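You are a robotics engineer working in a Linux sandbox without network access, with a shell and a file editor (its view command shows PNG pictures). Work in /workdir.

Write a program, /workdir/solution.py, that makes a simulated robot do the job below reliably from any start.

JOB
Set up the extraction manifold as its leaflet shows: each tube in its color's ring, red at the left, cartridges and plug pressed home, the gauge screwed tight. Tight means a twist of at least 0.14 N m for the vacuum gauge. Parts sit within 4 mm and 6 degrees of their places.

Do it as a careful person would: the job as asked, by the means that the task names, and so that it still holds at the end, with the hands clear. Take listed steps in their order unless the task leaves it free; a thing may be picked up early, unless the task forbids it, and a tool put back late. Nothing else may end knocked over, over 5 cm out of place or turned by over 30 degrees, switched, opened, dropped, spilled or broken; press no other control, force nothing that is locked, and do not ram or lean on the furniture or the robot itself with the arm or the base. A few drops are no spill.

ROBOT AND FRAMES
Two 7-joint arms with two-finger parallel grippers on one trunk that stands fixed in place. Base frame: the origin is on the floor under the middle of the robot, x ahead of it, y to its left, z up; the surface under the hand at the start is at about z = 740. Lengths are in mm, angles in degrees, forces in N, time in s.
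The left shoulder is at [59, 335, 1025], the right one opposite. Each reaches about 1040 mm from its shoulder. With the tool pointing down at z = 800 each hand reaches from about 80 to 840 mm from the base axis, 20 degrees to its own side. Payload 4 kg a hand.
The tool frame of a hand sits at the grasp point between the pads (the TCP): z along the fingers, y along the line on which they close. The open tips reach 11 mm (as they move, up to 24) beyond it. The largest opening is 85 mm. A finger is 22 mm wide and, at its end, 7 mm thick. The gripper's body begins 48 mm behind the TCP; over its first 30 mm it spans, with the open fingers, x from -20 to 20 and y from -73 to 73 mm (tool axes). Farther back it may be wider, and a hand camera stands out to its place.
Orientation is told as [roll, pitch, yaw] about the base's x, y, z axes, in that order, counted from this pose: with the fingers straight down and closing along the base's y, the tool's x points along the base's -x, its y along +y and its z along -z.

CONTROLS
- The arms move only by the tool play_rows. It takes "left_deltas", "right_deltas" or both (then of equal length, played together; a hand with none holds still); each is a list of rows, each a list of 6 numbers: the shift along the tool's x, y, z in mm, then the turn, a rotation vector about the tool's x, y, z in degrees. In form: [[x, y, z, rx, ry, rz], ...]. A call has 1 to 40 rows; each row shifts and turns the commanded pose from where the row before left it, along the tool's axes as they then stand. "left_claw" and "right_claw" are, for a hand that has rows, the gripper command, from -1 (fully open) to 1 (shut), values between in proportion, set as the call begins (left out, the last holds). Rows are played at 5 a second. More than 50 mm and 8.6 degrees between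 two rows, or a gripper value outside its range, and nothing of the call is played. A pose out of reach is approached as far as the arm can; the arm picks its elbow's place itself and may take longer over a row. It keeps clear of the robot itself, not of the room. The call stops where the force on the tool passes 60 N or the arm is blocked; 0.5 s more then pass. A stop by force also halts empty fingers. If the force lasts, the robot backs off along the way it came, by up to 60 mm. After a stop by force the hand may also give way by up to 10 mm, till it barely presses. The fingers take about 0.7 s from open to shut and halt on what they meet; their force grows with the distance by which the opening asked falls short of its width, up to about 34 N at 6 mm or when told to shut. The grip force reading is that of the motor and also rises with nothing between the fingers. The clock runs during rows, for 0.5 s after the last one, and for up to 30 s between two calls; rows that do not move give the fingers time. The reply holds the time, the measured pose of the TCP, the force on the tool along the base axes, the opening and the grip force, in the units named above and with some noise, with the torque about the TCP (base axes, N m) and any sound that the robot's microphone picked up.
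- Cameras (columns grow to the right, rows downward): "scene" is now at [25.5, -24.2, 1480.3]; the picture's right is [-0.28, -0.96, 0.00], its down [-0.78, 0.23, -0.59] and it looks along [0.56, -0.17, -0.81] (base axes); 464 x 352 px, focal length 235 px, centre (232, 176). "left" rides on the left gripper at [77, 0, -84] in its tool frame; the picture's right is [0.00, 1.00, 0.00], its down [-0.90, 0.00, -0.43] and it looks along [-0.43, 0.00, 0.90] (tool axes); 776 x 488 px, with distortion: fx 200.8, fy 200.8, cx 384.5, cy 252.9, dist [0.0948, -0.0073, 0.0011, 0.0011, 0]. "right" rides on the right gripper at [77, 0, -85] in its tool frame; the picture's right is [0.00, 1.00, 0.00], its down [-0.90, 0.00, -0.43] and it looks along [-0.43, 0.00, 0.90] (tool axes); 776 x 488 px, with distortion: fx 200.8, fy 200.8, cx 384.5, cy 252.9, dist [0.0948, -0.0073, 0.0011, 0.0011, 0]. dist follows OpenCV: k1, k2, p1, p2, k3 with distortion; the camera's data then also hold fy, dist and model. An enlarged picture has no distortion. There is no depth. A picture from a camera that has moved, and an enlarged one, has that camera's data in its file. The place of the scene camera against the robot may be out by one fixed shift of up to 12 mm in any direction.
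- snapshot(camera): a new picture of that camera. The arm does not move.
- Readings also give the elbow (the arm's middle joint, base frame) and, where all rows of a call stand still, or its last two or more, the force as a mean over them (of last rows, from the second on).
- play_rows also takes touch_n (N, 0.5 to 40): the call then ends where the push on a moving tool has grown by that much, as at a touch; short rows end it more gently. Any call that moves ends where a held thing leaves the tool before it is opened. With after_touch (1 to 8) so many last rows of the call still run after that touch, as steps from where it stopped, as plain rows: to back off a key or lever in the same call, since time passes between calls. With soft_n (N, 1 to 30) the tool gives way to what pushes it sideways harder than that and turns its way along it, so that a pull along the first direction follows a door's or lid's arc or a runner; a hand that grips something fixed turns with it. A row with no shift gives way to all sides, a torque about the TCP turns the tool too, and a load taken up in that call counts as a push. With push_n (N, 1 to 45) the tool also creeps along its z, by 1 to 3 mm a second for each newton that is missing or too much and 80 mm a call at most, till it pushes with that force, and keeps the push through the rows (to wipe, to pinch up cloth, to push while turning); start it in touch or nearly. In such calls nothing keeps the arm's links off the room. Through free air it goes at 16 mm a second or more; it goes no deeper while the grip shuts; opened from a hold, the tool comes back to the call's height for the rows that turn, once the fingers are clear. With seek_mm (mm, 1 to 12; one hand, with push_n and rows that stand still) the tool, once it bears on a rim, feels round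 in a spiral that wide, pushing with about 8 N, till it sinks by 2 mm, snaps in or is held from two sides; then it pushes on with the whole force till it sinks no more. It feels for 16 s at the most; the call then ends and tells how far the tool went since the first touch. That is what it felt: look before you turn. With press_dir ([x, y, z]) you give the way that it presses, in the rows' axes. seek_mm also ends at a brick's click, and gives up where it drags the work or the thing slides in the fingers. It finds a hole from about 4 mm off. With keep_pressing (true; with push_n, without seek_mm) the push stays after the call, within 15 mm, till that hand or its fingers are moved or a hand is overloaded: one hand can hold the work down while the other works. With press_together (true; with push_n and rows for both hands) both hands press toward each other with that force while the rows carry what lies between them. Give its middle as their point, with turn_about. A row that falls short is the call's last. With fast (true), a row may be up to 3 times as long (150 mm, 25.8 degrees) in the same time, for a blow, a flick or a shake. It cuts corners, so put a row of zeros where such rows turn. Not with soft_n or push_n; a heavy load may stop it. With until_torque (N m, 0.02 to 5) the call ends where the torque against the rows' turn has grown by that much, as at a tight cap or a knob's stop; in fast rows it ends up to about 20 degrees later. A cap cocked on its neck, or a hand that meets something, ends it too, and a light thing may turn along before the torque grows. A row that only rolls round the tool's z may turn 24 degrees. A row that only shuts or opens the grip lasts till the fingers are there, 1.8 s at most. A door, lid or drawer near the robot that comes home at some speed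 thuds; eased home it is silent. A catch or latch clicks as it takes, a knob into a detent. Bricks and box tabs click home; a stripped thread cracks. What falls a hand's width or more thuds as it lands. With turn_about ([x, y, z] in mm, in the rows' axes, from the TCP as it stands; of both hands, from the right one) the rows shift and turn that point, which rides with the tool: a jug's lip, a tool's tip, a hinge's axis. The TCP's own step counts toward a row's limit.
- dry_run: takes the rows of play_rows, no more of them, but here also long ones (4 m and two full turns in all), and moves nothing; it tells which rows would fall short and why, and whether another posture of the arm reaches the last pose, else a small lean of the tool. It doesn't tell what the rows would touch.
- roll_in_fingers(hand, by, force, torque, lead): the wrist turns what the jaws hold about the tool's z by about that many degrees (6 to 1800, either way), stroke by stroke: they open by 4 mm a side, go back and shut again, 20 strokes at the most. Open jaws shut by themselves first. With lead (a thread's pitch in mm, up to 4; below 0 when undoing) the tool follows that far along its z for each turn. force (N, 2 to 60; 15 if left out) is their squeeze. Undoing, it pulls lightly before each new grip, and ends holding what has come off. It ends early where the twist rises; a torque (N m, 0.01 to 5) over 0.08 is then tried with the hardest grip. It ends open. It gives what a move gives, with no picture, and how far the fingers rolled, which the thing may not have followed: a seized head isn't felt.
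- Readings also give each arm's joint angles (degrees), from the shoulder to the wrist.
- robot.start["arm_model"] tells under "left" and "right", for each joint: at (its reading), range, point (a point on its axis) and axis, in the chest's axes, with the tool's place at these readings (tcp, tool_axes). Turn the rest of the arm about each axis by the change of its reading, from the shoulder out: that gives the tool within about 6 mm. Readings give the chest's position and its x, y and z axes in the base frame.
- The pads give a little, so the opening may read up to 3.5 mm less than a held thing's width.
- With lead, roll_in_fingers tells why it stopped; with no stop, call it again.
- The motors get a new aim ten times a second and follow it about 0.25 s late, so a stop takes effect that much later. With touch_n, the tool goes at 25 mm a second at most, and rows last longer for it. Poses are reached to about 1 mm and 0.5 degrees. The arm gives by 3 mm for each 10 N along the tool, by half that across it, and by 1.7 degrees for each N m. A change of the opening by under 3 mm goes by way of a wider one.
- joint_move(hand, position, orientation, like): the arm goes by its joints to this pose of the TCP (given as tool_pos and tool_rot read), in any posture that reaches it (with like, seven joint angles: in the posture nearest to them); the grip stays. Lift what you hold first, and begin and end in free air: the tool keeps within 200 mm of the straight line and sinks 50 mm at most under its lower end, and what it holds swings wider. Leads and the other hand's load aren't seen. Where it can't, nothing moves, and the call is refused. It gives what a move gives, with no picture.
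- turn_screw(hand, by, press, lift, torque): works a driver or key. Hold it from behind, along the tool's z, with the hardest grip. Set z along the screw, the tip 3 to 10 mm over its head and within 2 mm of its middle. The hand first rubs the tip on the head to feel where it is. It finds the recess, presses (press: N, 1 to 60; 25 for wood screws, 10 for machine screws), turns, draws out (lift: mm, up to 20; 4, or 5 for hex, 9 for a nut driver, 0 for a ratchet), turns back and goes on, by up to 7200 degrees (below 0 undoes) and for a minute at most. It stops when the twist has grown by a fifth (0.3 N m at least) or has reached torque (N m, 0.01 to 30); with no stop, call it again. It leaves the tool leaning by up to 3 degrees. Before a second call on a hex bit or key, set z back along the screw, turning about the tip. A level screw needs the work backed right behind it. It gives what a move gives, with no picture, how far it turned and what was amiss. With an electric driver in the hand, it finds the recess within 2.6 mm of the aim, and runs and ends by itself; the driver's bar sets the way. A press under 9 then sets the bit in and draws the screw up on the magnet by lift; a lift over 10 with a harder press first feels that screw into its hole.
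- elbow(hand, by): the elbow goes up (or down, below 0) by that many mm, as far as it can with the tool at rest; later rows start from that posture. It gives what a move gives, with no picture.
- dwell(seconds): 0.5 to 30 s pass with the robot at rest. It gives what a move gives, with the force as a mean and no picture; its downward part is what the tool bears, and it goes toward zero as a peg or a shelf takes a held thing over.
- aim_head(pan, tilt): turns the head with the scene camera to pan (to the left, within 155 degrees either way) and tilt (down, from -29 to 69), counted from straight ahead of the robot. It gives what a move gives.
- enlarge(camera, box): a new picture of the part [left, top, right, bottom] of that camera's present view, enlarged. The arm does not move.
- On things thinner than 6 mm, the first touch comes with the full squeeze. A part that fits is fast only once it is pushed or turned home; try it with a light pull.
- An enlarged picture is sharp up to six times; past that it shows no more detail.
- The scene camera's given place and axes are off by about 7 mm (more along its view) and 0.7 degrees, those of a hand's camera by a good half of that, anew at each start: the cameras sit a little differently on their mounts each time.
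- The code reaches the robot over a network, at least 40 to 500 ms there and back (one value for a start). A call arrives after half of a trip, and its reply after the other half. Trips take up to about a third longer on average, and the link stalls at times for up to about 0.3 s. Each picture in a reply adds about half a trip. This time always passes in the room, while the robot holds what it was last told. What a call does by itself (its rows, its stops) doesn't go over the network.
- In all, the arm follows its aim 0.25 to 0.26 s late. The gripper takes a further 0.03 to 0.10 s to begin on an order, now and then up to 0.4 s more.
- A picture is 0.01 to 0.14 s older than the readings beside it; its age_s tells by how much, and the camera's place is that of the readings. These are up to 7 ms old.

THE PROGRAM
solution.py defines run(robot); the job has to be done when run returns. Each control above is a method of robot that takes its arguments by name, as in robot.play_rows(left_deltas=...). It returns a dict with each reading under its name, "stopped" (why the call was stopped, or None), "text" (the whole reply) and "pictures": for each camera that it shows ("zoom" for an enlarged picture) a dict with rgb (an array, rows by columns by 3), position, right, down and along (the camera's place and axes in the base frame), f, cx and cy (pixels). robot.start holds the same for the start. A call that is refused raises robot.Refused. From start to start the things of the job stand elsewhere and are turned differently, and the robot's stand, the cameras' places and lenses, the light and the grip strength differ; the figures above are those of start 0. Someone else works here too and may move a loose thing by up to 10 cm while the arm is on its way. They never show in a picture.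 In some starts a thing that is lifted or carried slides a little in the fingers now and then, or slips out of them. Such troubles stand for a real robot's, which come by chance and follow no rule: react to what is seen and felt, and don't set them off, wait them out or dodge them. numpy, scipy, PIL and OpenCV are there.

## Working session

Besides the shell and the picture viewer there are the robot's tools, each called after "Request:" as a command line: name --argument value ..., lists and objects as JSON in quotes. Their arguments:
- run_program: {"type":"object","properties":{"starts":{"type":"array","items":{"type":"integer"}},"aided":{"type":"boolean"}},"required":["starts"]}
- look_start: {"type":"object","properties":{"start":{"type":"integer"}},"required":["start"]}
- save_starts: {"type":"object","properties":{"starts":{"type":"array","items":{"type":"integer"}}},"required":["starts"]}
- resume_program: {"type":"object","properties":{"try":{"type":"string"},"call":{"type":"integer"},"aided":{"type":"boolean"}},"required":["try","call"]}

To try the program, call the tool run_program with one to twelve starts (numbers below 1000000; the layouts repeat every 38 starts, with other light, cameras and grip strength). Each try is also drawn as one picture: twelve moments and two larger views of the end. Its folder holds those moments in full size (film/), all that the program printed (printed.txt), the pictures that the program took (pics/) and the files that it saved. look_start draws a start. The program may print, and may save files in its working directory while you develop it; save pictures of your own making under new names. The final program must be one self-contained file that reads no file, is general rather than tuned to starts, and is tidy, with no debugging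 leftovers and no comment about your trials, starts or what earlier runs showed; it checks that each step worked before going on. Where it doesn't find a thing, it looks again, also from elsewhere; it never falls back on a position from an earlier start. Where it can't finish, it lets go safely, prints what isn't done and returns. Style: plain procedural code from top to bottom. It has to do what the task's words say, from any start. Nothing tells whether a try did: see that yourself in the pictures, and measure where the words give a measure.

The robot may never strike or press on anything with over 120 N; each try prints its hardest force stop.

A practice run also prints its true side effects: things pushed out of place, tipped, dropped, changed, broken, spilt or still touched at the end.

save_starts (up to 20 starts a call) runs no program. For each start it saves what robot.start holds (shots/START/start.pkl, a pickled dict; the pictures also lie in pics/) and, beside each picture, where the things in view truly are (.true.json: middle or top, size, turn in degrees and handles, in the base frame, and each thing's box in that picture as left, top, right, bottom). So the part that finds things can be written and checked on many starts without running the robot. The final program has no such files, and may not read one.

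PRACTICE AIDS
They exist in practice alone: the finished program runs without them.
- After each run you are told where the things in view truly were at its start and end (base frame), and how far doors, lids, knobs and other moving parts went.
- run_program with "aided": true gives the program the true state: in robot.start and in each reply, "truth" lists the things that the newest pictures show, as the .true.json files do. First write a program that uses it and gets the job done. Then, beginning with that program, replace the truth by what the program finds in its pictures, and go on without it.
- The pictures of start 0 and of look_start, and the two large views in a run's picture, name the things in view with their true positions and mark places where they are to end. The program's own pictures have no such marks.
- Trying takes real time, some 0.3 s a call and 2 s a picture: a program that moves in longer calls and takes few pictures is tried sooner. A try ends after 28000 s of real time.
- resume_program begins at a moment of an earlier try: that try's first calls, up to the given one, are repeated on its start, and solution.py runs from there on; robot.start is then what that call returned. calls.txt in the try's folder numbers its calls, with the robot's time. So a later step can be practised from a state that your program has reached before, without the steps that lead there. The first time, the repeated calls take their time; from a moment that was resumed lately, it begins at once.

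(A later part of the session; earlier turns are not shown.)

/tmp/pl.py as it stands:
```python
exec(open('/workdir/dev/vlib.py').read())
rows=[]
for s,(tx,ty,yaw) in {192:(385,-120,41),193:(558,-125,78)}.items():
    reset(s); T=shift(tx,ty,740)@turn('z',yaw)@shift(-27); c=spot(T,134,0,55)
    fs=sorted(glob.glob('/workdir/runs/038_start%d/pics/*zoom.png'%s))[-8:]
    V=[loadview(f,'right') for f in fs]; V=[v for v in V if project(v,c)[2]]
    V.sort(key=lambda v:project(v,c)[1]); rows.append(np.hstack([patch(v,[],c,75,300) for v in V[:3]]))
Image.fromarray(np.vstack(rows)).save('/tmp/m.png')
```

View /tmp/m.png

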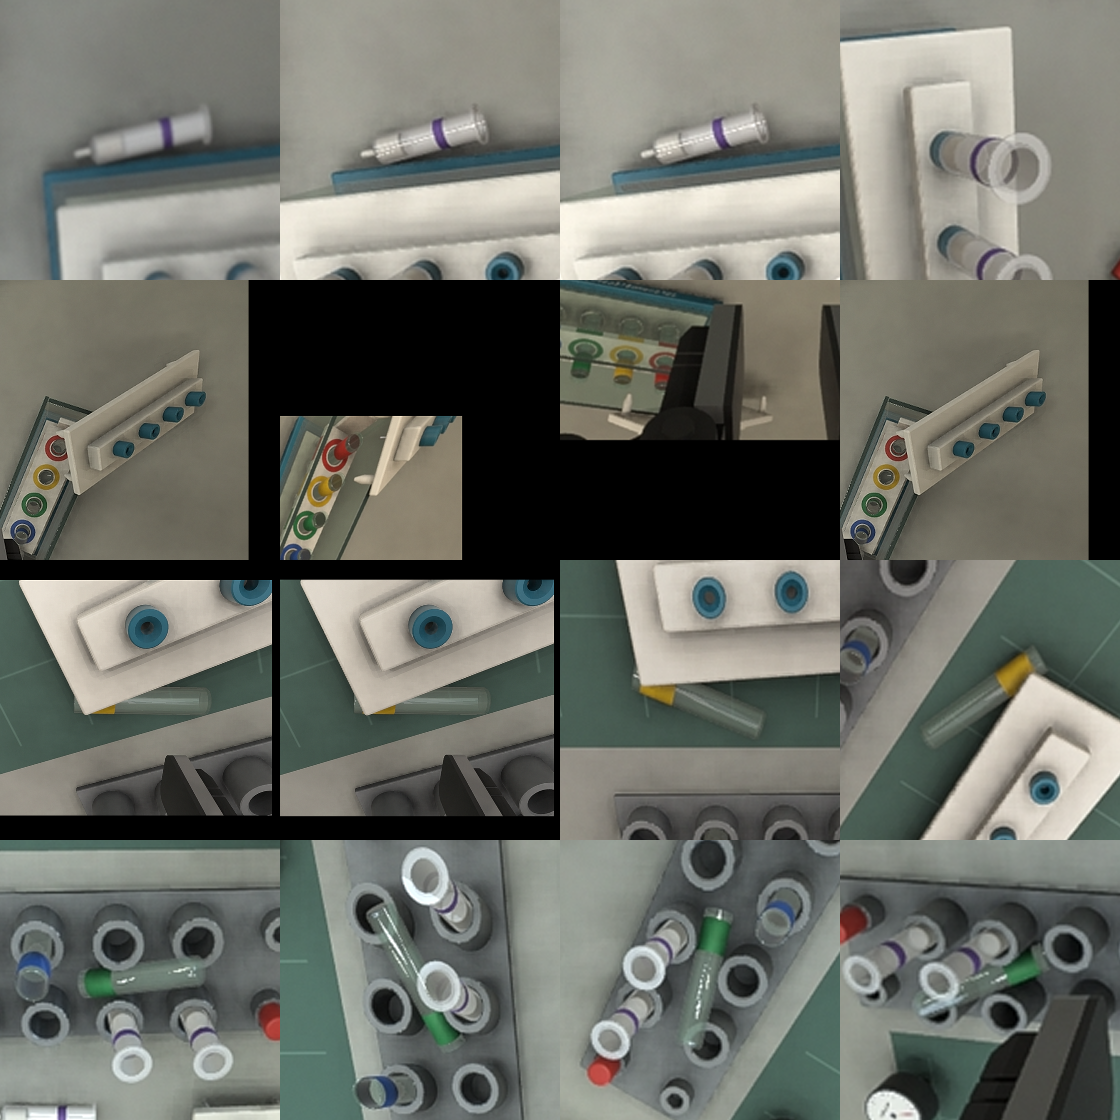

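```bash
cd /workdir && cmp solution.py final_047.py && echo same && wc solution.py && ls && ls src dev && python dev/lint.py
```

```text
same
 1953 12878 99099 solution.py
data
dev
final_038.py
final_040.py
final_041.py
final_047.py
pics
runs
shots
solution.py
src
src_018
src_020
src_022
src_023
src_027
src_028
src_032
src_036
src_040
src_041
src_046
src_047
src_old
start0
truth.txt
dev:
base.py
blib.py
build.py
crop.py
devtail.py
dr.py
ed.py
fa.py
he.py
hlib.py
ht.py
hv.py
hx.py
le.py
lg.sh
lga.sh
lint.py
mc.py
md.py
meas1.py
meas2.py
meas3.py
meas4.py
mem.py
mk.py
mkbase.py
mkheld.py
mkres.py
mksurv.py
mont.py
p1.py
p2.pkl
p3.pkl
p4.pkl
pl.py
r1.py
rp.py
rt.py
se.py
sesum.py
sh.py
snaps.py
sr.py
sum.py
survey_prog.py
t1.py
t2.py
t_kin.py
tr.py
truth.py
v1.py
v2.py
v3.py
v4.py
v5.py
v6.py
v7.py
vis0.py
vlib.py
x1.py
x2.py
x3.py
x4.py
x5.py
x_big.py
x_drop.py
x_early.py
x_inj.py
x_ports.py
x_press.py
x_res.py
x_small.py
x_tumble.py
x_tumble_rack.py
x_twist.py
xlib.py

src:
10_head.py
20_models.py
30_vision.py
40_arm.py
50_plan.py
60_move.py
70_job.py
long [] blank 0 dev 0
unused top {'run'}
```

Request:
run_program --starts '[271,272,273,274,275,276,277,278,279,280,281,282]'

```text
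start 271: the program ran to its end; ended at 1024 s after 470 calls; force stops 0; side effects: none; picture: runs/049_start271/film.png
truly, at the start (base frame, mm): glass manifold tank middle [518.0, -130.0, 788.0], turned 93.0 degrees; tube rack middle [513.0, -392.0, 780.0], turned 125.0 degrees; manifold lid middle [656.0, -156.0, 767.0], turned -76.0 degrees; red collection tube middle [605.0, 148.0, 782.0], turned -90.0 degrees; yellow collection tube middle [517.0, 148.0, 782.0], turned -90.0 degrees; green collection tube middle [649.0, 148.0, 782.0], turned -90.0 degrees; blue collection tube middle [561.0, 148.0, 782.0], turned -90.0 degrees; extraction cartridge middle [403.0, 73.0, 749.0], turned 110.0 degrees; extraction cartridge middle [563.0, 101.0, 782.0], turned -90.0 degrees; extraction cartridge middle [607.0, 102.0, 782.0], turned -90.0 degrees; extraction cartridge middle [674.0, 50.0, 749.0], turned -82.0 degrees; vacuum gauge middle [701.0, 222.0, 758.0], turned 52.0 degrees; vent plug middle [730.0, 85.0, 749.0], turned -107.0 degrees; parts holder middle [609.0, 124.0, 756.0], turned -90.0 degrees
truly, at the end (base frame, mm): glass manifold tank middle [518.0, -129.0, 788.0], turned 93.0 degrees; tube rack middle [519.0, -157.0, 794.0], turned 94.0 degrees; manifold lid middle [520.0, -156.0, 844.0], turned -87.0 degrees; red collection tube middle [524.0, -215.0, 795.0], turned -85.0 degrees; yellow collection tube middle [521.0, -176.0, 795.0], turned -131.0 degrees; green collection tube middle [519.0, -139.0, 795.0], turned -26.0 degrees; blue collection tube middle [516.0, -100.0, 795.0], turned -87.0 degrees; extraction cartridge middle [523.0, -213.0, 899.0], turned -179.0 degrees; extraction cartridge middle [521.0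, -175.0, 899.0], turned -93.0 degrees; extraction cartridge middle [516.0, -100.0, 899.0], turned -86.0 degrees; extraction cartridge middle [518.0, -138.0, 899.0], turned -178.0 degrees; vacuum gauge middle [538.0, -21.0, 800.0], turned 44.0 degrees; vent plug middle [486.0, -24.0, 796.0], turned 111.0 degrees; cover nut middle [575.0, -622.0, 847.0], turned -90.0 degrees; pump head cover middle [575.0, -680.0, 838.0], turned -90.0 degrees; rotor spider middle [569.0, -680.0, 833.0], turned -90.0 degrees
The manifold is set up; the gauge is tight at 0.54 N m.

start 272: the program ran to its end; ended at 897 s after 417 calls; force stops 0; side effects: none; picture: runs/049_start272/film.png
truly, at the start (base frame, mm): glass manifold tank middle [575.0, -123.0, 788.0], turned -71.0 degrees; tube rack middle [621.0, -371.0, 780.0], turned 49.0 degrees; manifold lid middle [737.0, -123.0, 767.0], turned -85.0 degrees; red collection tube middle [655.0, 148.0, 782.0], turned -90.0 degrees; yellow collection tube middle [567.0, 148.0, 782.0], turned -90.0 degrees; green collection tube middle [699.0, 148.0, 782.0], turned -90.0 degrees; blue collection tube middle [611.0, 148.0, 782.0], turned -90.0 degrees; extraction cartridge middle [426.0, -1.0, 749.0], turned -83.0 degrees; extraction cartridge middle [633.0, 133.0, 753.0], turned 1.0 degrees; extraction cartridge middle [716.0, 25.0, 749.0], turned -99.0 degrees; extraction cartridge middle [701.0, 102.0, 782.0], turned -90.0 degrees; vacuum gauge middle [748.0, 204.0, 758.0], turned -172.0 degrees; parts holder middle [659.0, 124.0, 756.0], turned -90.0 degrees
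truly, at the end (base frame, mm): glass manifold tank middle [575.0, -123.0, 788.0], turned -71.0 degrees; tube rack middle [566.0, -99.0, 794.0], turned -71.0 degrees; manifold lid middle [565.0, -99.0, 844.0], turned -71.0 degrees; red collection tube middle [548.0, -45.0, 795.0], turned -161.0 degrees; yellow collection tube middle [560.0, -81.0, 795.0], turned -116.0 degrees; green collection tube middle [572.0, -117.0, 795.0], turned -55.0 degrees; blue collection tube middle [585.0, -153.0, 795.0], turned -71.0 degrees; extraction cartridge middle [584.0, -152.0, 899.0], turned -178.0 degrees; extraction cartridge middle [559.0, -81.0, 899.0], turned 172.0 degrees; extraction cartridge middle [572.0, -117.0, 899.0], turned -159.0 degrees; extraction cartridge middle [547.0, -45.0, 899.0], turned -62.0 degrees; vacuum gauge middle [585.0, -233.0, 800.0], turned -117.0 degrees; vent plug middle [634.0, -216.0, 796.0], turned -7.0 degrees; cover nut middle [625.0, -622.0, 847.0], turned -90.0 degrees; pump head cover middle [625.0, -680.0, 838.0], turned -90.0 degrees; rotor spider middle [619.0, -680.0, 833.0], turned -90.0 degrees
The manifold is set up; the gauge is tight at 0.19 N m.

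start 273: the program ran to its end; ended at 1038 s after 454 calls; force stops 0; side effects: none; picture: runs/049_start273/film.png
truly, at the start (base frame, mm): glass manifold tank middle [493.0, -244.0, 788.0], turned 114.0 degrees; tube rack middle [666.0, -502.0, 780.0], turned -17.0 degrees; manifold lid middle [697.0, -302.0, 767.0], turned -75.0 degrees; red collection tube middle [643.0, 46.0, 782.0], turned -92.0 degrees; yellow collection tube middle [555.0, 48.0, 782.0], turned -92.0 degrees; green collection tube middle [687.0, 45.0, 782.0], turned -92.0 degrees; blue collection tube middle [599.0, 47.0, 782.0], turned -92.0 degrees; extraction cartridge middle [385.0, -35.0, 749.0], turned -139.0 degrees; extraction cartridge middle [600.0, 0.0, 782.0], turned -92.0 degrees; extraction cartridge middle [644.0, 0.0, 782.0], turned -92.0 degrees; extraction cartridge middle [688.0, -2.0, 782.0], turned -92.0 degrees; vacuum gauge middle [737.0, 43.0, 770.0], turned -92.0 degrees; parts holder middle [647.0, 22.0, 756.0], turned -92.0 degrees
truly, at the end (base frame, mm): glass manifold tank middle [493.0, -243.0, 788.0], turned 114.0 degrees; tube rack middle [503.0, -266.0, 794.0], turned 114.0 degrees; manifold lid middle [504.0, -268.0, 844.0], turned -66.0 degrees; red collection tube middle [527.0, -319.0, 795.0], turned -128.0 degrees; yellow collection tube middle [511.0, -284.0, 795.0], turned -127.0 degrees; green collection tube middle [495.0, -249.0, 795.0], turned -23.0 degrees; blue collection tube middle [481.0, -214.0, 795.0], turned -68.0 degrees; extraction cartridge middle [512.0, -285.0, 899.0], turned 145.0 degrees; extraction cartridge middle [527.0, -320.0, 899.0], turned -131.0 degrees; extraction cartridge middle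 [496.0, -250.0, 899.0], turned -150.0 degrees; extraction cartridge middle [481.0, -216.0, 899.0], turned -142.0 degrees; vacuum gauge middle [473.0, -135.0, 800.0], turned 18.0 degrees; blue t-shirt middle [518.0, 558.0, 784.0], its own corners (two of the hem, then the upper outer ends) [[612.0, 566.0, 744.0], [507.0, 538.0, 742.0], [598.0, 686.0, 752.0], [587.0, 498.0, 741.0]], the middle of its top edge [407.0, 590.0, 744.0], 12% lying open; cover nut middle [625.0, -722.0, 847.0], turned -90.0 degrees; pump head cover middle [625.0, -780.0, 838.0], turned -90.0 degrees; rotor spider middle [619.0, -780.0, 833.0], turned -90.0 degrees
Trying again: the gauge has slipped out of the fingers.
The manifold is set up; the gauge is tight at 0.20 N m.

start 274: the program ran to its end; ended at 1037 s after 442 calls; force stops 0; side effects: none; picture: runs/049_start274/film.png
truly, at the start (base frame, mm): glass manifold tank middle [489.0, -116.0, 788.0], turned -177.0 degrees; tube rack middle [614.0, -319.0, 780.0], turned 95.0 degrees; manifold lid middle [745.0, -107.0, 767.0], turned -90.0 degrees; red collection tube middle [655.0, 148.0, 782.0], turned -90.0 degrees; yellow collection tube middle [567.0, 148.0, 782.0], turned -90.0 degrees; green collection tube middle [699.0, 148.0, 782.0], turned -90.0 degrees; blue collection tube middle [611.0, 148.0, 782.0], turned -90.0 degrees; extraction cartridge middle [431.0, 47.0, 749.0], turned 31.0 degrees; extraction cartridge middle [587.0, 40.0, 749.0], turned 120.0 degrees; extraction cartridge middle [657.0, 102.0, 782.0], turned -90.0 degrees; extraction cartridge middle [682.0, 58.0, 749.0], turned 50.0 degrees; vacuum gauge middle [766.0, 204.0, 758.0], turned 32.0 degrees; vent plug middle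 [767.0, 79.0, 753.0], turned -36.0 degrees; parts holder middle [659.0, 124.0, 756.0], turned -90.0 degrees
truly, at the end (base frame, mm): glass manifold tank middle [488.0, -115.0, 788.0], turned -178.0 degrees; tube rack middle [515.0, -114.0, 794.0], turned -178.0 degrees; manifold lid middle [515.0, -113.0, 844.0], turned 2.0 degrees; red collection tube middle [572.0, -111.0, 795.0], turned -103.0 degrees; yellow collection tube middle [534.0, -113.0, 795.0], turned -133.0 degrees; green collection tube middle [495.0, -114.0, 795.0], turned -178.0 degrees; blue collection tube middle [458.0, -117.0, 795.0], turned 18.0 degrees; extraction cartridge middle [496.0, -114.0, 899.0], turned 167.0 degrees; extraction cartridge middle [534.0, -112.0, 899.0], turned 0.0 degrees; extraction cartridge middle [572.0, -111.0, 899.0], turned -74.0 degrees; extraction cartridge middle [458.0, -116.0, 899.0], turned 167.0 degrees; vacuum gauge middle [380.0, -94.0, 800.0], turned 0.0 degrees; vent plug middle [383.0, -146.0, 796.0], turned 86.0 degrees; cover nut middle [625.0, -622.0, 847.0], turned -90.0 degrees; pump head cover middle [625.0, -680.0, 838.0], turned -90.0 degrees; rotor spider middle [619.0, -680.0, 833.0], turned -90.0 degrees
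The manifold is set up; the gauge is tight at 0.21 N m.

start 275: the program ran to its end; ended at 925 s after 424 calls; force stops 0; side effects: none; picture: runs/049_start275/film.png
truly, at the start (base frame, mm): glass manifold tank middle [450.0, -165.0, 788.0], turned 0.0 degrees; tube rack middle [479.0, -395.0, 780.0], turned 135.0 degrees; manifold lid middle [670.0, -190.0, 767.0], turned 96.0 degrees; red collection tube middle [605.0, 98.0, 782.0], turned -90.0 degrees; yellow collection tube middle [517.0, 98.0, 782.0], turned -90.0 degrees; green collection tube middle [649.0, 98.0, 782.0], turned -90.0 degrees; blue collection tube middle [561.0, 98.0, 782.0], turned -90.0 degrees; extraction cartridge middle [402.0, 13.0, 749.0], turned 0.0 degrees; extraction cartridge middle [470.0, -33.0, 749.0], turned 29.0 degrees; extraction cartridge middle [552.0, -45.0, 749.0], turned 65.0 degrees; extraction cartridge middle [670.0, -12.0, 749.0], turned 158.0 degrees; vacuum gauge middle [707.0, 161.0, 758.0], turned -10.0 degrees; vent plug middle [735.0, 34.0, 754.0], turned -3.0 degrees; parts holder middle [609.0, 74.0, 756.0], turned -90.0 degrees; manifold leaflet middle [856.0, -248.0, 873.0], turned -95.0 degrees
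truly, at the end (base frame, mm): glass manifold tank middle [450.0, -165.0, 788.0], turned 0.0 degrees; tube rack middle [423.0, -167.0, 794.0], turned 1.0 degrees; manifold lid middle [423.0, -166.0, 844.0], turned -180.0 degrees; red collection tube middle [367.0, -168.0, 795.0], turned 105.0 degrees; yellow collection tube middle [404.0, -167.0, 795.0], turned -135.0 degrees; green collection tube middle [442.0, -167.0, 795.0], turned -45.0 degrees; blue collection tube middle [480.0, -167.0, 795.0], turned -44.0 degrees; extraction cartridge middle [480.0, -166.0, 899.0], turned -180.0 degrees; extraction cartridge middle [404.0, -166.0, 899.0], turned -167.0 degrees; extraction cartridge middle [366.0, -166.0, 899.0], turned -151.0 degrees; extraction cartridge middle [442.0, -166.0, 899.0], turned -164.0 degrees; vacuum gauge middle [558.0, -191.0, 800.0], turned 146.0 degrees; vent plug middle [557.0, -139.0, 796.0], turned -109.0 degrees; cover nut middle [575.0, -672.0, 847.0], turned -90.0 degrees; pump head cover middle [575.0, -730.0, 838.0], turned -90.0 degrees; blue t-shirt middle [468.0, 608.0, 784.0], its own corners (two of the hem, then the upper outer ends) [[562.0, 616.0, 744.0], [457.0, 588.0, 742.0], [548.0, 736.0, 752.0], [537.0, 548.0, 741.0]], the middle of its top edge [357.0, 640.0, 744.0], 12% lying open
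The manifold is set up; the gauge is tight at 0.23 N m.

start 276: the program ran to its end; ended at 959 s after 426 calls; force stops 0; side effects: none; picture: runs/049_start276/film.png
truly, at the start (base frame, mm): glass manifold tank middle [477.0, -106.0, 788.0], turned 161.0 degrees; tube rack middle [725.0, -388.0, 780.0], turned -123.0 degrees; manifold lid middle [711.0, -120.0, 767.0], turned 95.0 degrees; red collection tube middle [658.0, 178.0, 782.0], turned -81.0 degrees; yellow collection tube middle [571.0, 164.0, 782.0], turned -81.0 degrees; green collection tube middle [701.0, 184.0, 782.0], turned -81.0 degrees; blue collection tube middle [614.0, 171.0, 782.0], turned -81.0 degrees; extraction cartridge middle [468.0, 101.0, 749.0], turned -134.0 degrees; extraction cartridge middle [623.0, 125.0, 782.0], turned -81.0 degrees; extraction cartridge middle [667.0, 133.0, 782.0], turned -81.0 degrees; extraction cartridge middle [687.0, 44.0, 749.0], turned -66.0 degrees; vacuum gauge middle [763.0, 171.0, 763.0], turned -70.0 degrees; vent plug middle [787.0, -12.0, 754.0], turned -112.0 degrees; parts holder middle [665.0, 155.0, 756.0], turned -81.0 degrees
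truly, at the end (base frame, mm): glass manifold tank middle [477.0, -106.0, 788.0], turned 161.0 degrees; tube rack middle [501.0, -114.0, 794.0], turned 161.0 degrees; manifold lid middle [503.0, -116.0, 844.0], turned 161.0 degrees; red collection tube middle [555.0, -133.0, 795.0], turned -115.0 degrees; yellow collection tube middle [519.0, -119.0, 795.0], turned -145.0 degrees; green collection tube middle [483.0, -107.0, 795.0], turned 19.0 degrees; blue collection tube middle [448.0, -95.0, 795.0], turned -10.0 degrees; extraction cartridge middle [485.0, -109.0, 899.0], turned -167.0 degrees; extraction cartridge middle [449.0, -97.0, 899.0], turned -52.0 degrees; extraction cartridge middle [557.0, -134.0, 899.0], turned -61.0 degrees; extraction cartridge middle [521.0, -122.0, 899.0], turned 161.0 degrees; vacuum gauge middle [385.0, -47.0, 800.0], turned 11.0 degrees; vent plug middle [368.0, -96.0, 796.0], turned -176.0 degrees; cover nut middle [625.0, -622.0, 847.0], turned -90.0 degrees; pump head cover middle [625.0, -680.0, 838.0], turned -90.0 degrees; rotor spider middle [619.0, -680.0, 833.0], turned -90.0 degrees
The manifold is set up; the gauge is tight at 0.21 N m.

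start 277: the program ran to its end; ended at 1122 s after 497 calls; force stops 0; side effects: none; picture: runs/049_start277/film.png
truly, at the start (base frame, mm): glass manifold tank middle [526.0, -124.0, 788.0], turned -91.0 degrees; tube rack middle [501.0, -351.0, 780.0], turned -34.0 degrees; manifold lid middle [673.0, -173.0, 767.0], turned -81.0 degrees; red collection tube middle [605.0, 98.0, 782.0], turned -90.0 degrees; yellow collection tube middle [517.0, 98.0, 782.0], turned -90.0 degrees; green collection tube middle [649.0, 98.0, 782.0], turned -90.0 degrees; blue collection tube middle [561.0, 98.0, 782.0], turned -90.0 degrees; extraction cartridge middle [377.0, -81.0, 749.0], turned 148.0 degrees; extraction cartridge middle [563.0, 51.0, 782.0], turned -90.0 degrees; extraction cartridge middle [643.0, -12.0, 749.0], turned 74.0 degrees; extraction cartridge middle [651.0, 52.0, 782.0], turned -90.0 degrees; vacuum gauge middle [669.0, 164.0, 758.0], turned -116.0 degrees; vent plug middle [725.0, 16.0, 748.0], turned 18.0 degrees; parts holder middle [609.0, 74.0, 756.0], turned -90.0 degrees; manifold leaflet middle [858.0, -230.0, 873.0], turned -87.0 degrees
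truly, at the end (base frame, mm): glass manifold tank middle [526.0, -124.0, 788.0], turned -91.0 degrees; tube rack middle [525.0, -96.0, 794.0], turned -91.0 degrees; manifold lid middle [527.0, -97.0, 844.0], turned -91.0 degrees; red collection tube middle [526.0, -39.0, 795.0], turned 179.0 degrees; yellow collection tube middle [525.0, -78.0, 795.0], turned -119.0 degrees; green collection tube middle [525.0, -116.0, 795.0], turned -30.0 degrees; blue collection tube middle [524.0, -153.0, 795.0], turned -91.0 degrees; extraction cartridge middle [528.0, -78.0, 900.0], turned -158.0 degrees; extraction cartridge middle [526.0, -154.0, 899.0], turned -117.0 degrees; extraction cartridge middle [527.0, -116.0, 899.0], turned 2.0 degrees; extraction cartridge middle [529.0, -40.0, 899.0], turned -66.0 degrees; vacuum gauge middle [498.0, -230.0, 800.0], turned -86.0 degrees; vent plug middle [550.0, -231.0, 796.0], turned 138.0 degrees; cover nut middle [575.0, -672.0, 847.0], turned -90.0 degrees; pump head cover middle [575.0, -730.0, 838.0], turned -90.0 degrees; blue t-shirt middle [468.0, 607.0, 784.0], its own corners (two of the hem, then the upper outer ends) [[562.0, 616.0, 744.0], [458.0, 588.0, 742.0], [549.0, 736.0, 752.0], [537.0, 547.0, 741.0]], the middle of its top edge [357.0, 640.0, 744.0], 12% lying open
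Trying again: the cartridge 4 has slid in the fingers.
Trying again: the cartridge 3 has slid in the fingers.
Trying again: the cartridge 3 has slipped out of the fingers.
The manifold is set up; the gauge is tight at 0.22 N m.

start 278: the program ran to its end; ended at 1154 s after 500 calls; force stops 0; side effects: none; picture: runs/049_start278/film.png
truly, at the start (base frame, mm): glass manifold tank middle [502.0, -195.0, 788.0], turned 133.0 degrees; tube rack middle [716.0, -192.0, 780.0], turned -70.0 degrees; manifold lid middle [674.0, 274.0, 767.0], turned 5.0 degrees; red collection tube middle [655.0, 148.0, 782.0], turned -90.0 degrees; yellow collection tube middle [567.0, 148.0, 782.0], turned -90.0 degrees; green collection tube middle [699.0, 148.0, 782.0], turned -90.0 degrees; blue collection tube middle [611.0, 148.0, 782.0], turned -90.0 degrees; extraction cartridge middle [548.0, 62.0, 749.0], turned 100.0 degrees; extraction cartridge middle [613.0, 102.0, 782.0], turned -90.0 degrees; extraction cartridge middle [610.0, -36.0, 749.0], turned 96.0 degrees; extraction cartridge middle [701.0, 102.0, 782.0], turned -90.0 degrees; vacuum gauge middle [823.0, 189.0, 758.0], turned 166.0 degrees; vent plug middle [786.0, 113.0, 754.0], turned 176.0 degrees; parts holder middle [659.0, 124.0, 756.0], turned -90.0 degrees; cover nut middle [625.0, -622.0, 847.0], turned -90.0 degrees
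truly, at the end (base frame, mm): glass manifold tank middle [502.0, -195.0, 788.0], turned 133.0 degrees; tube rack middle [520.0, -215.0, 794.0], turned 134.0 degrees; manifold lid middle [520.0, -214.0, 844.0], turned -47.0 degrees; red collection tube middle [559.0, -255.0, 795.0], turned -136.0 degrees; yellow collection tube middle [534.0, -228.0, 795.0], turned -166.0 degrees; green collection tube middle [507.0, -202.0, 795.0], turned -31.0 degrees; blue collection tube middle [481.0, -174.0, 795.0], turned -65.0 degrees; extraction cartridge middle [507.0, -200.0, 899.0], turned -46.0 degrees; extraction cartridge middle [559.0, -256.0, 899.0], turned -86.0 degrees; extraction cartridge middle [533.0, -228.0, 899.0], turned -2.0 degrees; extraction cartridge middle [481.0, -173.0, 899.0], turned -111.0 degrees; vacuum gauge middle [447.0, -99.0, 800.0], turned 122.0 degrees; vent plug middle [409.0, -135.0, 796.0], turned 144.0 degrees; cover nut middle [625.0, -622.0, 847.0], turned -90.0 degrees; pump head cover middle [625.0, -680.0, 838.0], turned -90.0 degrees; rotor spider middle [619.0, -680.0, 833.0], turned -90.0 degrees
Trying again: the fingers did not get hold of the rack.
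Trying again: the gauge has slid in the fingers.
The manifold is set up; the gauge is tight at 0.23 N m.

start 279: the program ran to its end; ended at 921 s after 410 calls; force stops 0; side effects: none; picture: runs/049_start279/film.png
truly, at the start (base frame, mm): glass manifold tank middle [414.0, -160.0, 788.0], turned 11.0 degrees; tube rack middle [500.0, -289.0, 780.0], turned 3.0 degrees; manifold lid middle [666.0, -134.0, 767.0], turned -92.0 degrees; red collection tube middle [582.0, 129.0, 782.0], turned -87.0 degrees; yellow collection tube middle [494.0, 124.0, 782.0], turned -87.0 degrees; green collection tube middle [626.0, 131.0, 782.0], turned -87.0 degrees; blue collection tube middle [538.0, 126.0, 782.0], turned -87.0 degrees; extraction cartridge middle [515.0, -29.0, 749.0], turned 11.0 degrees; extraction cartridge middle [542.0, 80.0, 782.0], turned -87.0 degrees; extraction cartridge middle [580.0, 58.0, 752.0], turned 112.0 degrees; extraction cartridge middle [691.0, -7.0, 749.0], turned -163.0 degrees; vacuum gauge middle [709.0, 132.0, 758.0], turned 7.0 degrees; vent plug middle [694.0, 73.0, 759.0], turned 5.0 degrees; parts holder middle [587.0, 105.0, 756.0], turned -87.0 degrees
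truly, at the end (base frame, mm): glass manifold tank middle [414.0, -160.0, 788.0], turned 11.0 degrees; tube rack middle [389.0, -165.0, 794.0], turned 10.0 degrees; manifold lid middle [389.0, -164.0, 844.0], turned 11.0 degrees; red collection tube middle [333.0, -176.0, 795.0], turned 103.0 degrees; yellow collection tube middle [369.0, -169.0, 795.0], turned -31.0 degrees; green collection tube middle [408.0, -162.0, 795.0], turned -31.0 degrees; blue collection tube middle [444.0, -155.0, 795.0], turned -2.0 degrees; extraction cartridge middle [445.0, -154.0, 899.0], turned -156.0 degrees; extraction cartridge middle [407.0, -161.0, 899.0], turned -64.0 degrees; extraction cartridge middle [370.0, -168.0, 899.0], turned 62.0 degrees; extraction cartridge middle [333.0, -175.0, 899.0], turned -124.0 degrees; vacuum gauge middle [524.0, -166.0, 800.0], turned 176.0 degrees; vent plug middle [515.0, -114.0, 796.0], turned -59.0 degrees; cover nut middle [575.0, -672.0, 847.0], turned -90.0 degrees; pump head cover middle [575.0, -730.0, 838.0], turned -90.0 degrees; blue t-shirt middle [468.0, 608.0, 784.0], its own corners (two of the hem, then the upper outer ends) [[562.0, 616.0, 744.0], [457.0, 588.0, 742.0], [548.0, 736.0, 752.0], [537.0, 548.0, 741.0]], the middle of its top edge [357.0, 640.0, 744.0], 12% lying open
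The manifold is set up; the gauge is tight at 0.19 N m.

start 280: the program ran to its end; ended at 904 s after 425 calls; force stops 0; side effects: none; picture: runs/049_start280/film.png
truly, at the start (base frame, mm): glass manifold tank middle [551.0, -109.0, 788.0], turned -99.0 degrees; tube rack middle [707.0, -341.0, 780.0], turned 157.0 degrees; manifold lid middle [710.0, -112.0, 767.0], turned -101.0 degrees; red collection tube middle [684.0, 144.0, 782.0], turned -95.0 degrees; yellow collection tube middle [596.0, 151.0, 782.0], turned -95.0 degrees; green collection tube middle [728.0, 141.0, 782.0], turned -95.0 degrees; blue collection tube middle [640.0, 148.0, 782.0], turned -95.0 degrees; extraction cartridge middle [442.0, 104.0, 749.0], turned 179.0 degrees; extraction cartridge middle [639.0, 101.0, 782.0], turned -95.0 degrees; extraction cartridge middle [683.0, 98.0, 782.0], turned -94.0 degrees; extraction cartridge middle [726.0, 94.0, 782.0], turned -95.0 degrees; vacuum gauge middle [804.0, 173.0, 758.0], turned 95.0 degrees; parts holder middle [686.0, 120.0, 756.0], turned -95.0 degrees
truly, at the end (base frame, mm): glass manifold tank middle [551.0, -109.0, 788.0], turned -99.0 degrees; tube rack middle [555.0, -83.0, 794.0], turned -99.0 degrees; manifold lid middle [555.0, -82.0, 844.0], turned -99.0 degrees; red collection tube middle [565.0, -26.0, 795.0], turned -74.0 degrees; yellow collection tube middle [558.0, -64.0, 795.0], turned -149.0 degrees; green collection tube middle [553.0, -102.0, 795.0], turned -119.0 degrees; blue collection tube middle [546.0, -140.0, 795.0], turned -104.0 degrees; extraction cartridge middle [558.0, -63.0, 899.0], turned -8.0 degrees; extraction cartridge middle [546.0, -138.0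, 899.0], turned -22.0 degrees; extraction cartridge middle [552.0, -101.0, 899.0], turned -72.0 degrees; extraction cartridge middle [564.0, -26.0, 899.0], turned -69.0 degrees; vacuum gauge middle [508.0, -211.0, 800.0], turned 107.0 degrees; cover nut middle [625.0, -622.0, 847.0], turned -90.0 degrees; pump head cover middle [625.0, -680.0, 838.0], turned -90.0 degrees; rotor spider middle [619.0, -680.0, 833.0], turned -90.0 degrees; cover nut middle [625.0, -738.0, 847.0], turned -90.0 degrees
The manifold is set up; the gauge is tight at 0.23 N m.

start 281: the program ran to its end; ended at 1102 s after 454 calls; force stops 0; side effects: none; picture: runs/049_start281/film.png
truly, at the start (base frame, mm): glass manifold tank middle [571.0, -68.0, 788.0], turned -87.0 degrees; tube rack middle [611.0, -337.0, 780.0], turned -11.0 degrees; manifold lid middle [722.0, -12.0, 767.0], turned 87.0 degrees; red collection tube middle [655.0, 198.0, 782.0], turned -90.0 degrees; yellow collection tube middle [567.0, 198.0, 782.0], turned -90.0 degrees; green collection tube middle [699.0, 198.0, 782.0], turned -90.0 degrees; blue collection tube middle [611.0, 198.0, 782.0], turned -90.0 degrees; extraction cartridge middle [406.0, 103.0, 749.0], turned -27.0 degrees; extraction cartridge middle [613.0, 151.0, 782.0], turned -90.0 degrees; extraction cartridge middle [657.0, 152.0, 782.0], turned -90.0 degrees; extraction cartridge middle [707.0, 101.0, 768.0], turned -24.0 degrees; vacuum gauge middle [751.0, 244.0, 758.0], turned -76.0 degrees; vent plug middle [754.0, 122.0, 754.0], turned -78.0 degrees; parts holder middle [659.0, 174.0, 756.0], turned -90.0 degrees
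truly, at the end (base frame, mm): glass manifold tank middle [571.0, -68.0, 788.0], turned -87.0 degrees; tube rack middle [571.0, -42.0, 794.0], turned -88.0 degrees; manifold lid middle [569.0, -42.0, 844.0], turned 93.0 degrees; red collection tube middle [568.0, 15.0, 795.0], turned -87.0 degrees; yellow collection tube middle [570.0, -23.0, 795.0], turned -149.0 degrees; green collection tube middle [572.0, -61.0, 795.0], turned -57.0 degrees; blue collection tube middle [573.0, -99.0, 795.0], turned -71.0 degrees; extraction cartridge middle [568.0, -23.0, 899.0], turned 4.0 degrees; extraction cartridge middle [572.0, -99.0, 899.0], turned -136.0 degrees; extraction cartridge middle [567.0, 15.0, 899.0], turned -76.0 degrees; extraction cartridge middle [570.0, -61.0, 899.0], turned -13.0 degrees; vacuum gauge middle [550.0, -176.0, 800.0], turned -58.0 degrees; vent plug middle [602.0, -174.0, 796.0], turned -60.0 degrees; pump head cover middle [625.0, -630.0, 838.0], turned -90.0 degrees; cover nut middle [625.0, -688.0, 847.0], turned -90.0 degrees; rotor spider middle [619.0, -630.0, 833.0], turned -90.0 degrees
The manifold is set up; the gauge is tight at 0.22 N m.

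start 282: the program ran to its end; ended at 926 s after 458 calls; force stops 0; side effects: none; picture: runs/049_start282/film.png
truly, at the start (base frame, mm): glass manifold tank middle [349.0, 5.0, 788.0], turned 60.0 degrees; tube rack middle [475.0, -240.0, 780.0], turned 57.0 degrees; manifold lid middle [671.0, -224.0, 767.0], turned -115.0 degrees; red collection tube middle [605.0, 48.0, 782.0], turned -90.0 degrees; yellow collection tube middle [517.0, 48.0, 782.0], turned -90.0 degrees; green collection tube middle [649.0, 48.0, 782.0], turned -90.0 degrees; blue collection tube middle [561.0, 48.0, 782.0], turned -90.0 degrees; extraction cartridge middle [510.0, -87.0, 749.0], turned -91.0 degrees; extraction cartridge middle [554.0, -76.0, 749.0], turned 71.0 degrees; extraction cartridge middle [607.0, -66.0, 749.0], turned 74.0 degrees; extraction cartridge middle [652.0, -48.0, 749.0], turned 88.0 degrees; vacuum gauge middle [736.0, 91.0, 758.0], turned 147.0 degrees; parts holder middle [609.0, 24.0, 756.0], turned -90.0 degrees; blue t-shirt middle [468.0, 558.0, 784.0], its own corners (two of the hem, then the upper outer ends) [[562.0, 566.0, 744.0], [457.0, 538.0, 742.0], [548.0, 686.0, 752.0], [537.0, 498.0, 741.0]], the middle of its top edge [357.0, 590.0, 744.0], 12% lying open; manifold leaflet middle [864.0, -200.0, 873.0], turned -90.0 degrees
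truly, at the end (base frame, mm): glass manifold tank middle [349.0, 5.0, 788.0], turned 60.0 degrees; tube rack middle [334.0, -20.0, 794.0], turned 60.0 degrees; manifold lid middle [336.0, -19.0, 844.0], turned -120.0 degrees; red collection tube middle [305.0, -69.0, 795.0], turned 165.0 degrees; yellow collection tube middle [324.0, -37.0, 795.0], turned -75.0 degrees; green collection tube middle [344.0, -4.0, 795.0], turned 15.0 degrees; blue collection tube middle [363.0, 29.0, 795.0], turned -15.0 degrees; extraction cartridge middle [307.0, -68.0, 899.0], turned -119.0 degrees; extraction cartridge middle [365.0, 30.0, 899.0], turned -46.0 degrees; extraction cartridge middle [326.0, -36.0, 899.0], turned 75.0 degrees; extraction cartridge middle [345.0, -3.0, 899.0], turned 62.0 degrees; vacuum gauge middle [426.0, 84.0, 800.0], turned -66.0 degrees; cover nut middle [575.0, -722.0, 847.0], turned -90.0 degrees; blue t-shirt middle [468.0, 558.0, 784.0], its own corners (two of the hem, then the upper outer ends) [[562.0, 566.0, 744.0], [457.0, 538.0, 742.0], [548.0, 686.0, 752.0], [537.0, 498.0, 741.0]], the middle of its top edge [357.0, 590.0, 744.0], 12% lying open; pump head cover middle [575.0, -780.0, 838.0], turned -90.0 degrees; rotor spider middle [569.0, -780.0, 833.0], turned -90.0 degrees
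Trying again: the lid is not where it was.
The manifold is set up; the gauge is tight at 0.22 N m.
```

```bash
cd /workdir && cmp solution.py final_047.py && echo same; cat dev/pl.py; for s in 273 280 282; do ls runs/049_start$s; ls runs/049_start$s/pics | tail -4; ls runs/049_start$s/film; done
```

```text
same
# pl.py RUN_startN tx ty yaw ... : close-ups of the valve block from the last survey
exec(open('/workdir/dev/vlib.py').read())
rows=[]; a=sys.argv[1:]
for k in range(0,len(a),4):
    r=a[k]; tx,ty,yaw=map(float,a[k+1:k+4])
    reset(int(r.split('start')[1])); T=shift(tx,ty,740)@turn('z',yaw)@shift(-27); c=spot(T,134,0,55)
    fs=sorted(glob.glob('/workdir/runs/%s/pics/*zoom.png'%r))[-8:]
    V=[loadview(f,'right') for f in fs]; V=[v for v in V if project(v,c)[2]]
    V.sort(key=lambda v:project(v,c)[1]); rows.append(np.hstack([patch(v,[],c,75,300) for v in (V*4)[:4]]))
Image.fromarray(np.vstack(rows)).save('/tmp/m.png')
calls.txt
film
film.png
pics
printed.txt
solution.py
502_zoom.json
502_zoom.png
504_zoom.json
504_zoom.png
00_0s.png
01_65s.png
02_90s.png
03_138s.png
04_174s.png
05_250s.png
06_312s.png
07_446s.png
08_556s.png
09_775s.png
10_905s.png
11_1038s.png
calls.txt
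film
film.png
pics
printed.txt
solution.py
469_zoom.json
469_zoom.png
471_zoom.json
471_zoom.png
00_0s.png
01_40s.png
02_79s.png
03_129s.png
04_176s.png
05_223s.png
06_286s.png
07_358s.png
08_444s.png
09_619s.png
10_761s.png
11_904s.png
calls.txt
film
film.png
pics
printed.txt
solution.py
503_zoom.json
503_zoom.png
505_zoom.json
505_zoom.png
00_0s.png
01_39s.png
02_99s.png
03_133s.png
04_169s.png
05_214s.png
06_304s.png
07_377s.png
08_467s.png
09_580s.png
10_803s.png
11_926s.png
```

```bash
cd /workdir && python dev/pl.py 049_start273 493 -243 114 049_start280 551 -109 -99 049_start282 349 5 60 && echo ok
```

```text
ok
```

View /tmp/m.png

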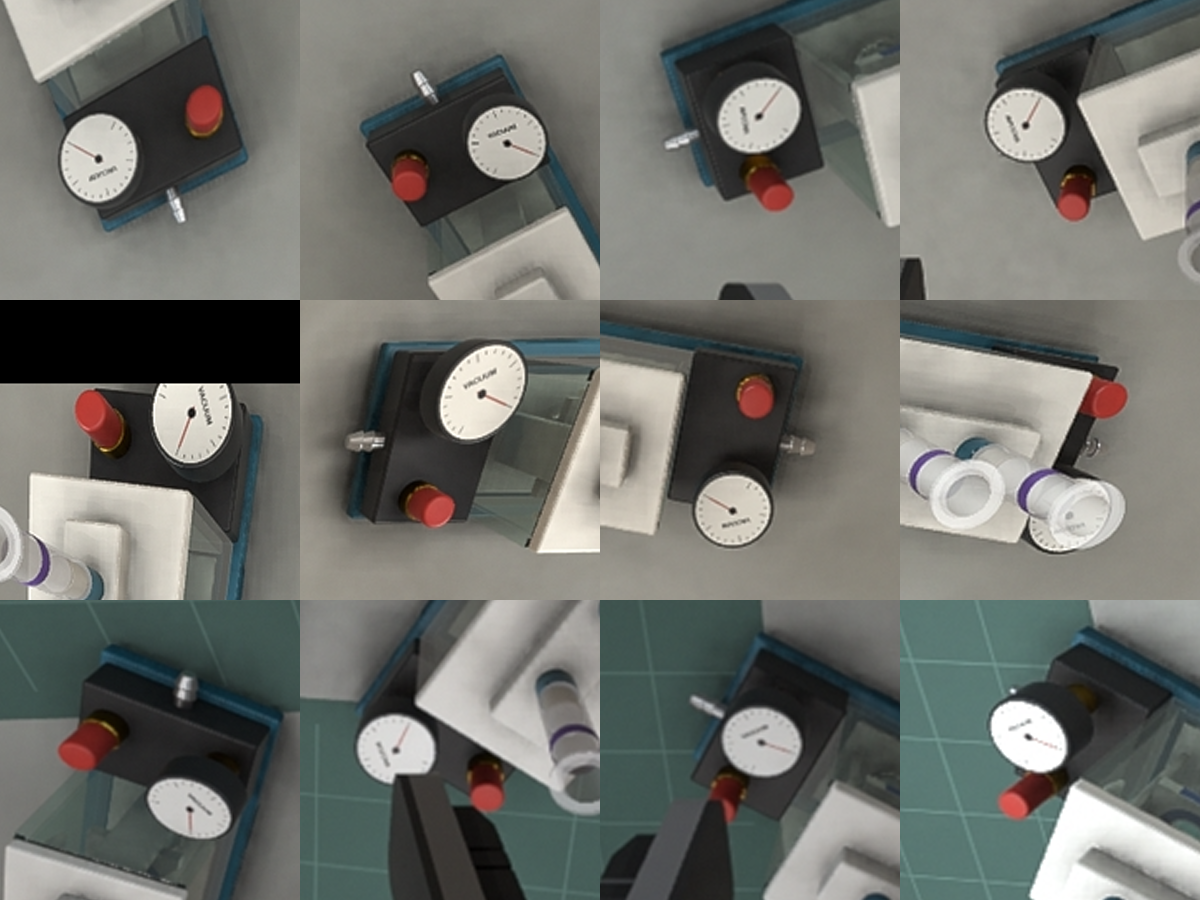

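```bash
cd /workdir && head -c 600 runs/049_start271/calls.txt; echo; echo ---; grep -il -E "crack|thud" runs/047_start*/calls.txt runs/049_start*/calls.txt runs/047_start*/printed.txt runs/049_start*/printed.txt; echo ---; grep -n -E "roll_in_fingers|until_torque" runs/049_start271/calls.txt | cut -c1-260 | tail -12; echo ---; for d in runs/047_start* runs/049_start*; do cmp -s $d/solution.py solution.py || echo "differs $d"; echo "$d: $(tr '\n' '|' < $d/printed.txt)"; done; python dev/lint.py; python -m py_compile solution.py && echo compiled; grep -n -E "open\(|pickle|truth|np\.load|imread" solution.py
```

```text
1 2.2 s joint_move
2 4.1 s joint_move
3 4.2 s enlarge
4 10.2 s joint_move
5 10.3 s enlarge
6 14.1 s joint_move
7 14.3 s enlarge
8 18.4 s joint_move
9 18.6 s enlarge
10 21.1 s joint_move
11 27.1 s joint_move
12 27.3 s enlarge
13 32.0 s joint_move
14 32.1 s enlarge
15 40.6 s joint_move
16 40.8 s enlarge
17 44.4 s joint_move
18 44.6 s enlarge
19 64.5 s joint_move
20 75.8 s joint_move
21 76.8 s joint_move
22 78.2 s play_rows
23 78.4 s enlarge
24 81.0 s play_rows
25 83.8 s play_rows
26 85.1 s play_rows
27 87.3 s play_rows
28 89.0 s joint_move
29 93.0 s joint_move
30 94.1 s joint_move
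31 98.1 s join
---
---
---
runs/047_start251: The manifold is set up; the gauge is tight at 0.20 N m.|
runs/047_start252: Trying again: the way to the lid is blocked.|The manifold is set up; the gauge is tight at 0.20 N m.|
runs/047_start253: The manifold is set up; the gauge is tight at 0.24 N m.|
runs/047_start254: Trying again: the gauge is not where it was.|The manifold is set up; the gauge is tight at 0.20 N m.|
runs/047_start255: The manifold is set up; the gauge is tight at 0.28 N m.|
runs/047_start256: Trying again: the cartridge 4 does not go in.|The manifold is set up; the gauge is tight at 0.19 N m.|
runs/047_start257: The manifold is set up; the gauge is tight at 0.20 N m.|
runs/047_start258: The manifold is set up; the gauge is tight at 0.26 N m.|
runs/047_start259: The manifold is set up; the gauge is tight at 0.19 N m.|
runs/047_start260: The manifold is set up; the gauge is tight at 0.19 N m.|
runs/047_start261: Trying again: the lid has slipped out of the fingers.|The manifold is set up; the gauge is tight at 0.24 N m.|
runs/047_start262: The manifold is set up; the gauge is tight at 0.19 N m.|
runs/049_start271: The manifold is set up; the gauge is tight at 0.54 N m.|
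runs/049_start272: The manifold is set up; the gauge is tight at 0.19 N m.|
runs/049_start273: Trying again: the gauge has slipped out of the fingers.|The manifold is set up; the gauge is tight at 0.20 N m.|
runs/049_start274: The manifold is set up; the gauge is tight at 0.21 N m.|
runs/049_start275: The manifold is set up; the gauge is tight at 0.23 N m.|
runs/049_start276: The manifold is set up; the gauge is tight at 0.21 N m.|
runs/049_start277: Trying again: the cartridge 4 has slid in the fingers.|Trying again: the cartridge 3 has slid in the fingers.|Trying again: the cartridge 3 has slipped out of the fingers.|The manifold is set up; the gauge is tight at 0.22 N m.|
runs/049_start278: Trying again: the fingers did not get hold of the rack.|Trying again: the gauge has slid in the fingers.|The manifold is set up; the gauge is tight at 0.23 N m.|
runs/049_start279: The manifold is set up; the gauge is tight at 0.19 N m.|
runs/049_start280: The manifold is set up; the gauge is tight at 0.23 N m.|
runs/049_start281: The manifold is set up; the gauge is tight at 0.22 N m.|
runs/049_start282: Trying again: the lid is not where it was.|The manifold is set up; the gauge is tight at 0.22 N m.|
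long [] blank 0 dev 0
unused top {'run'}
compiled
```

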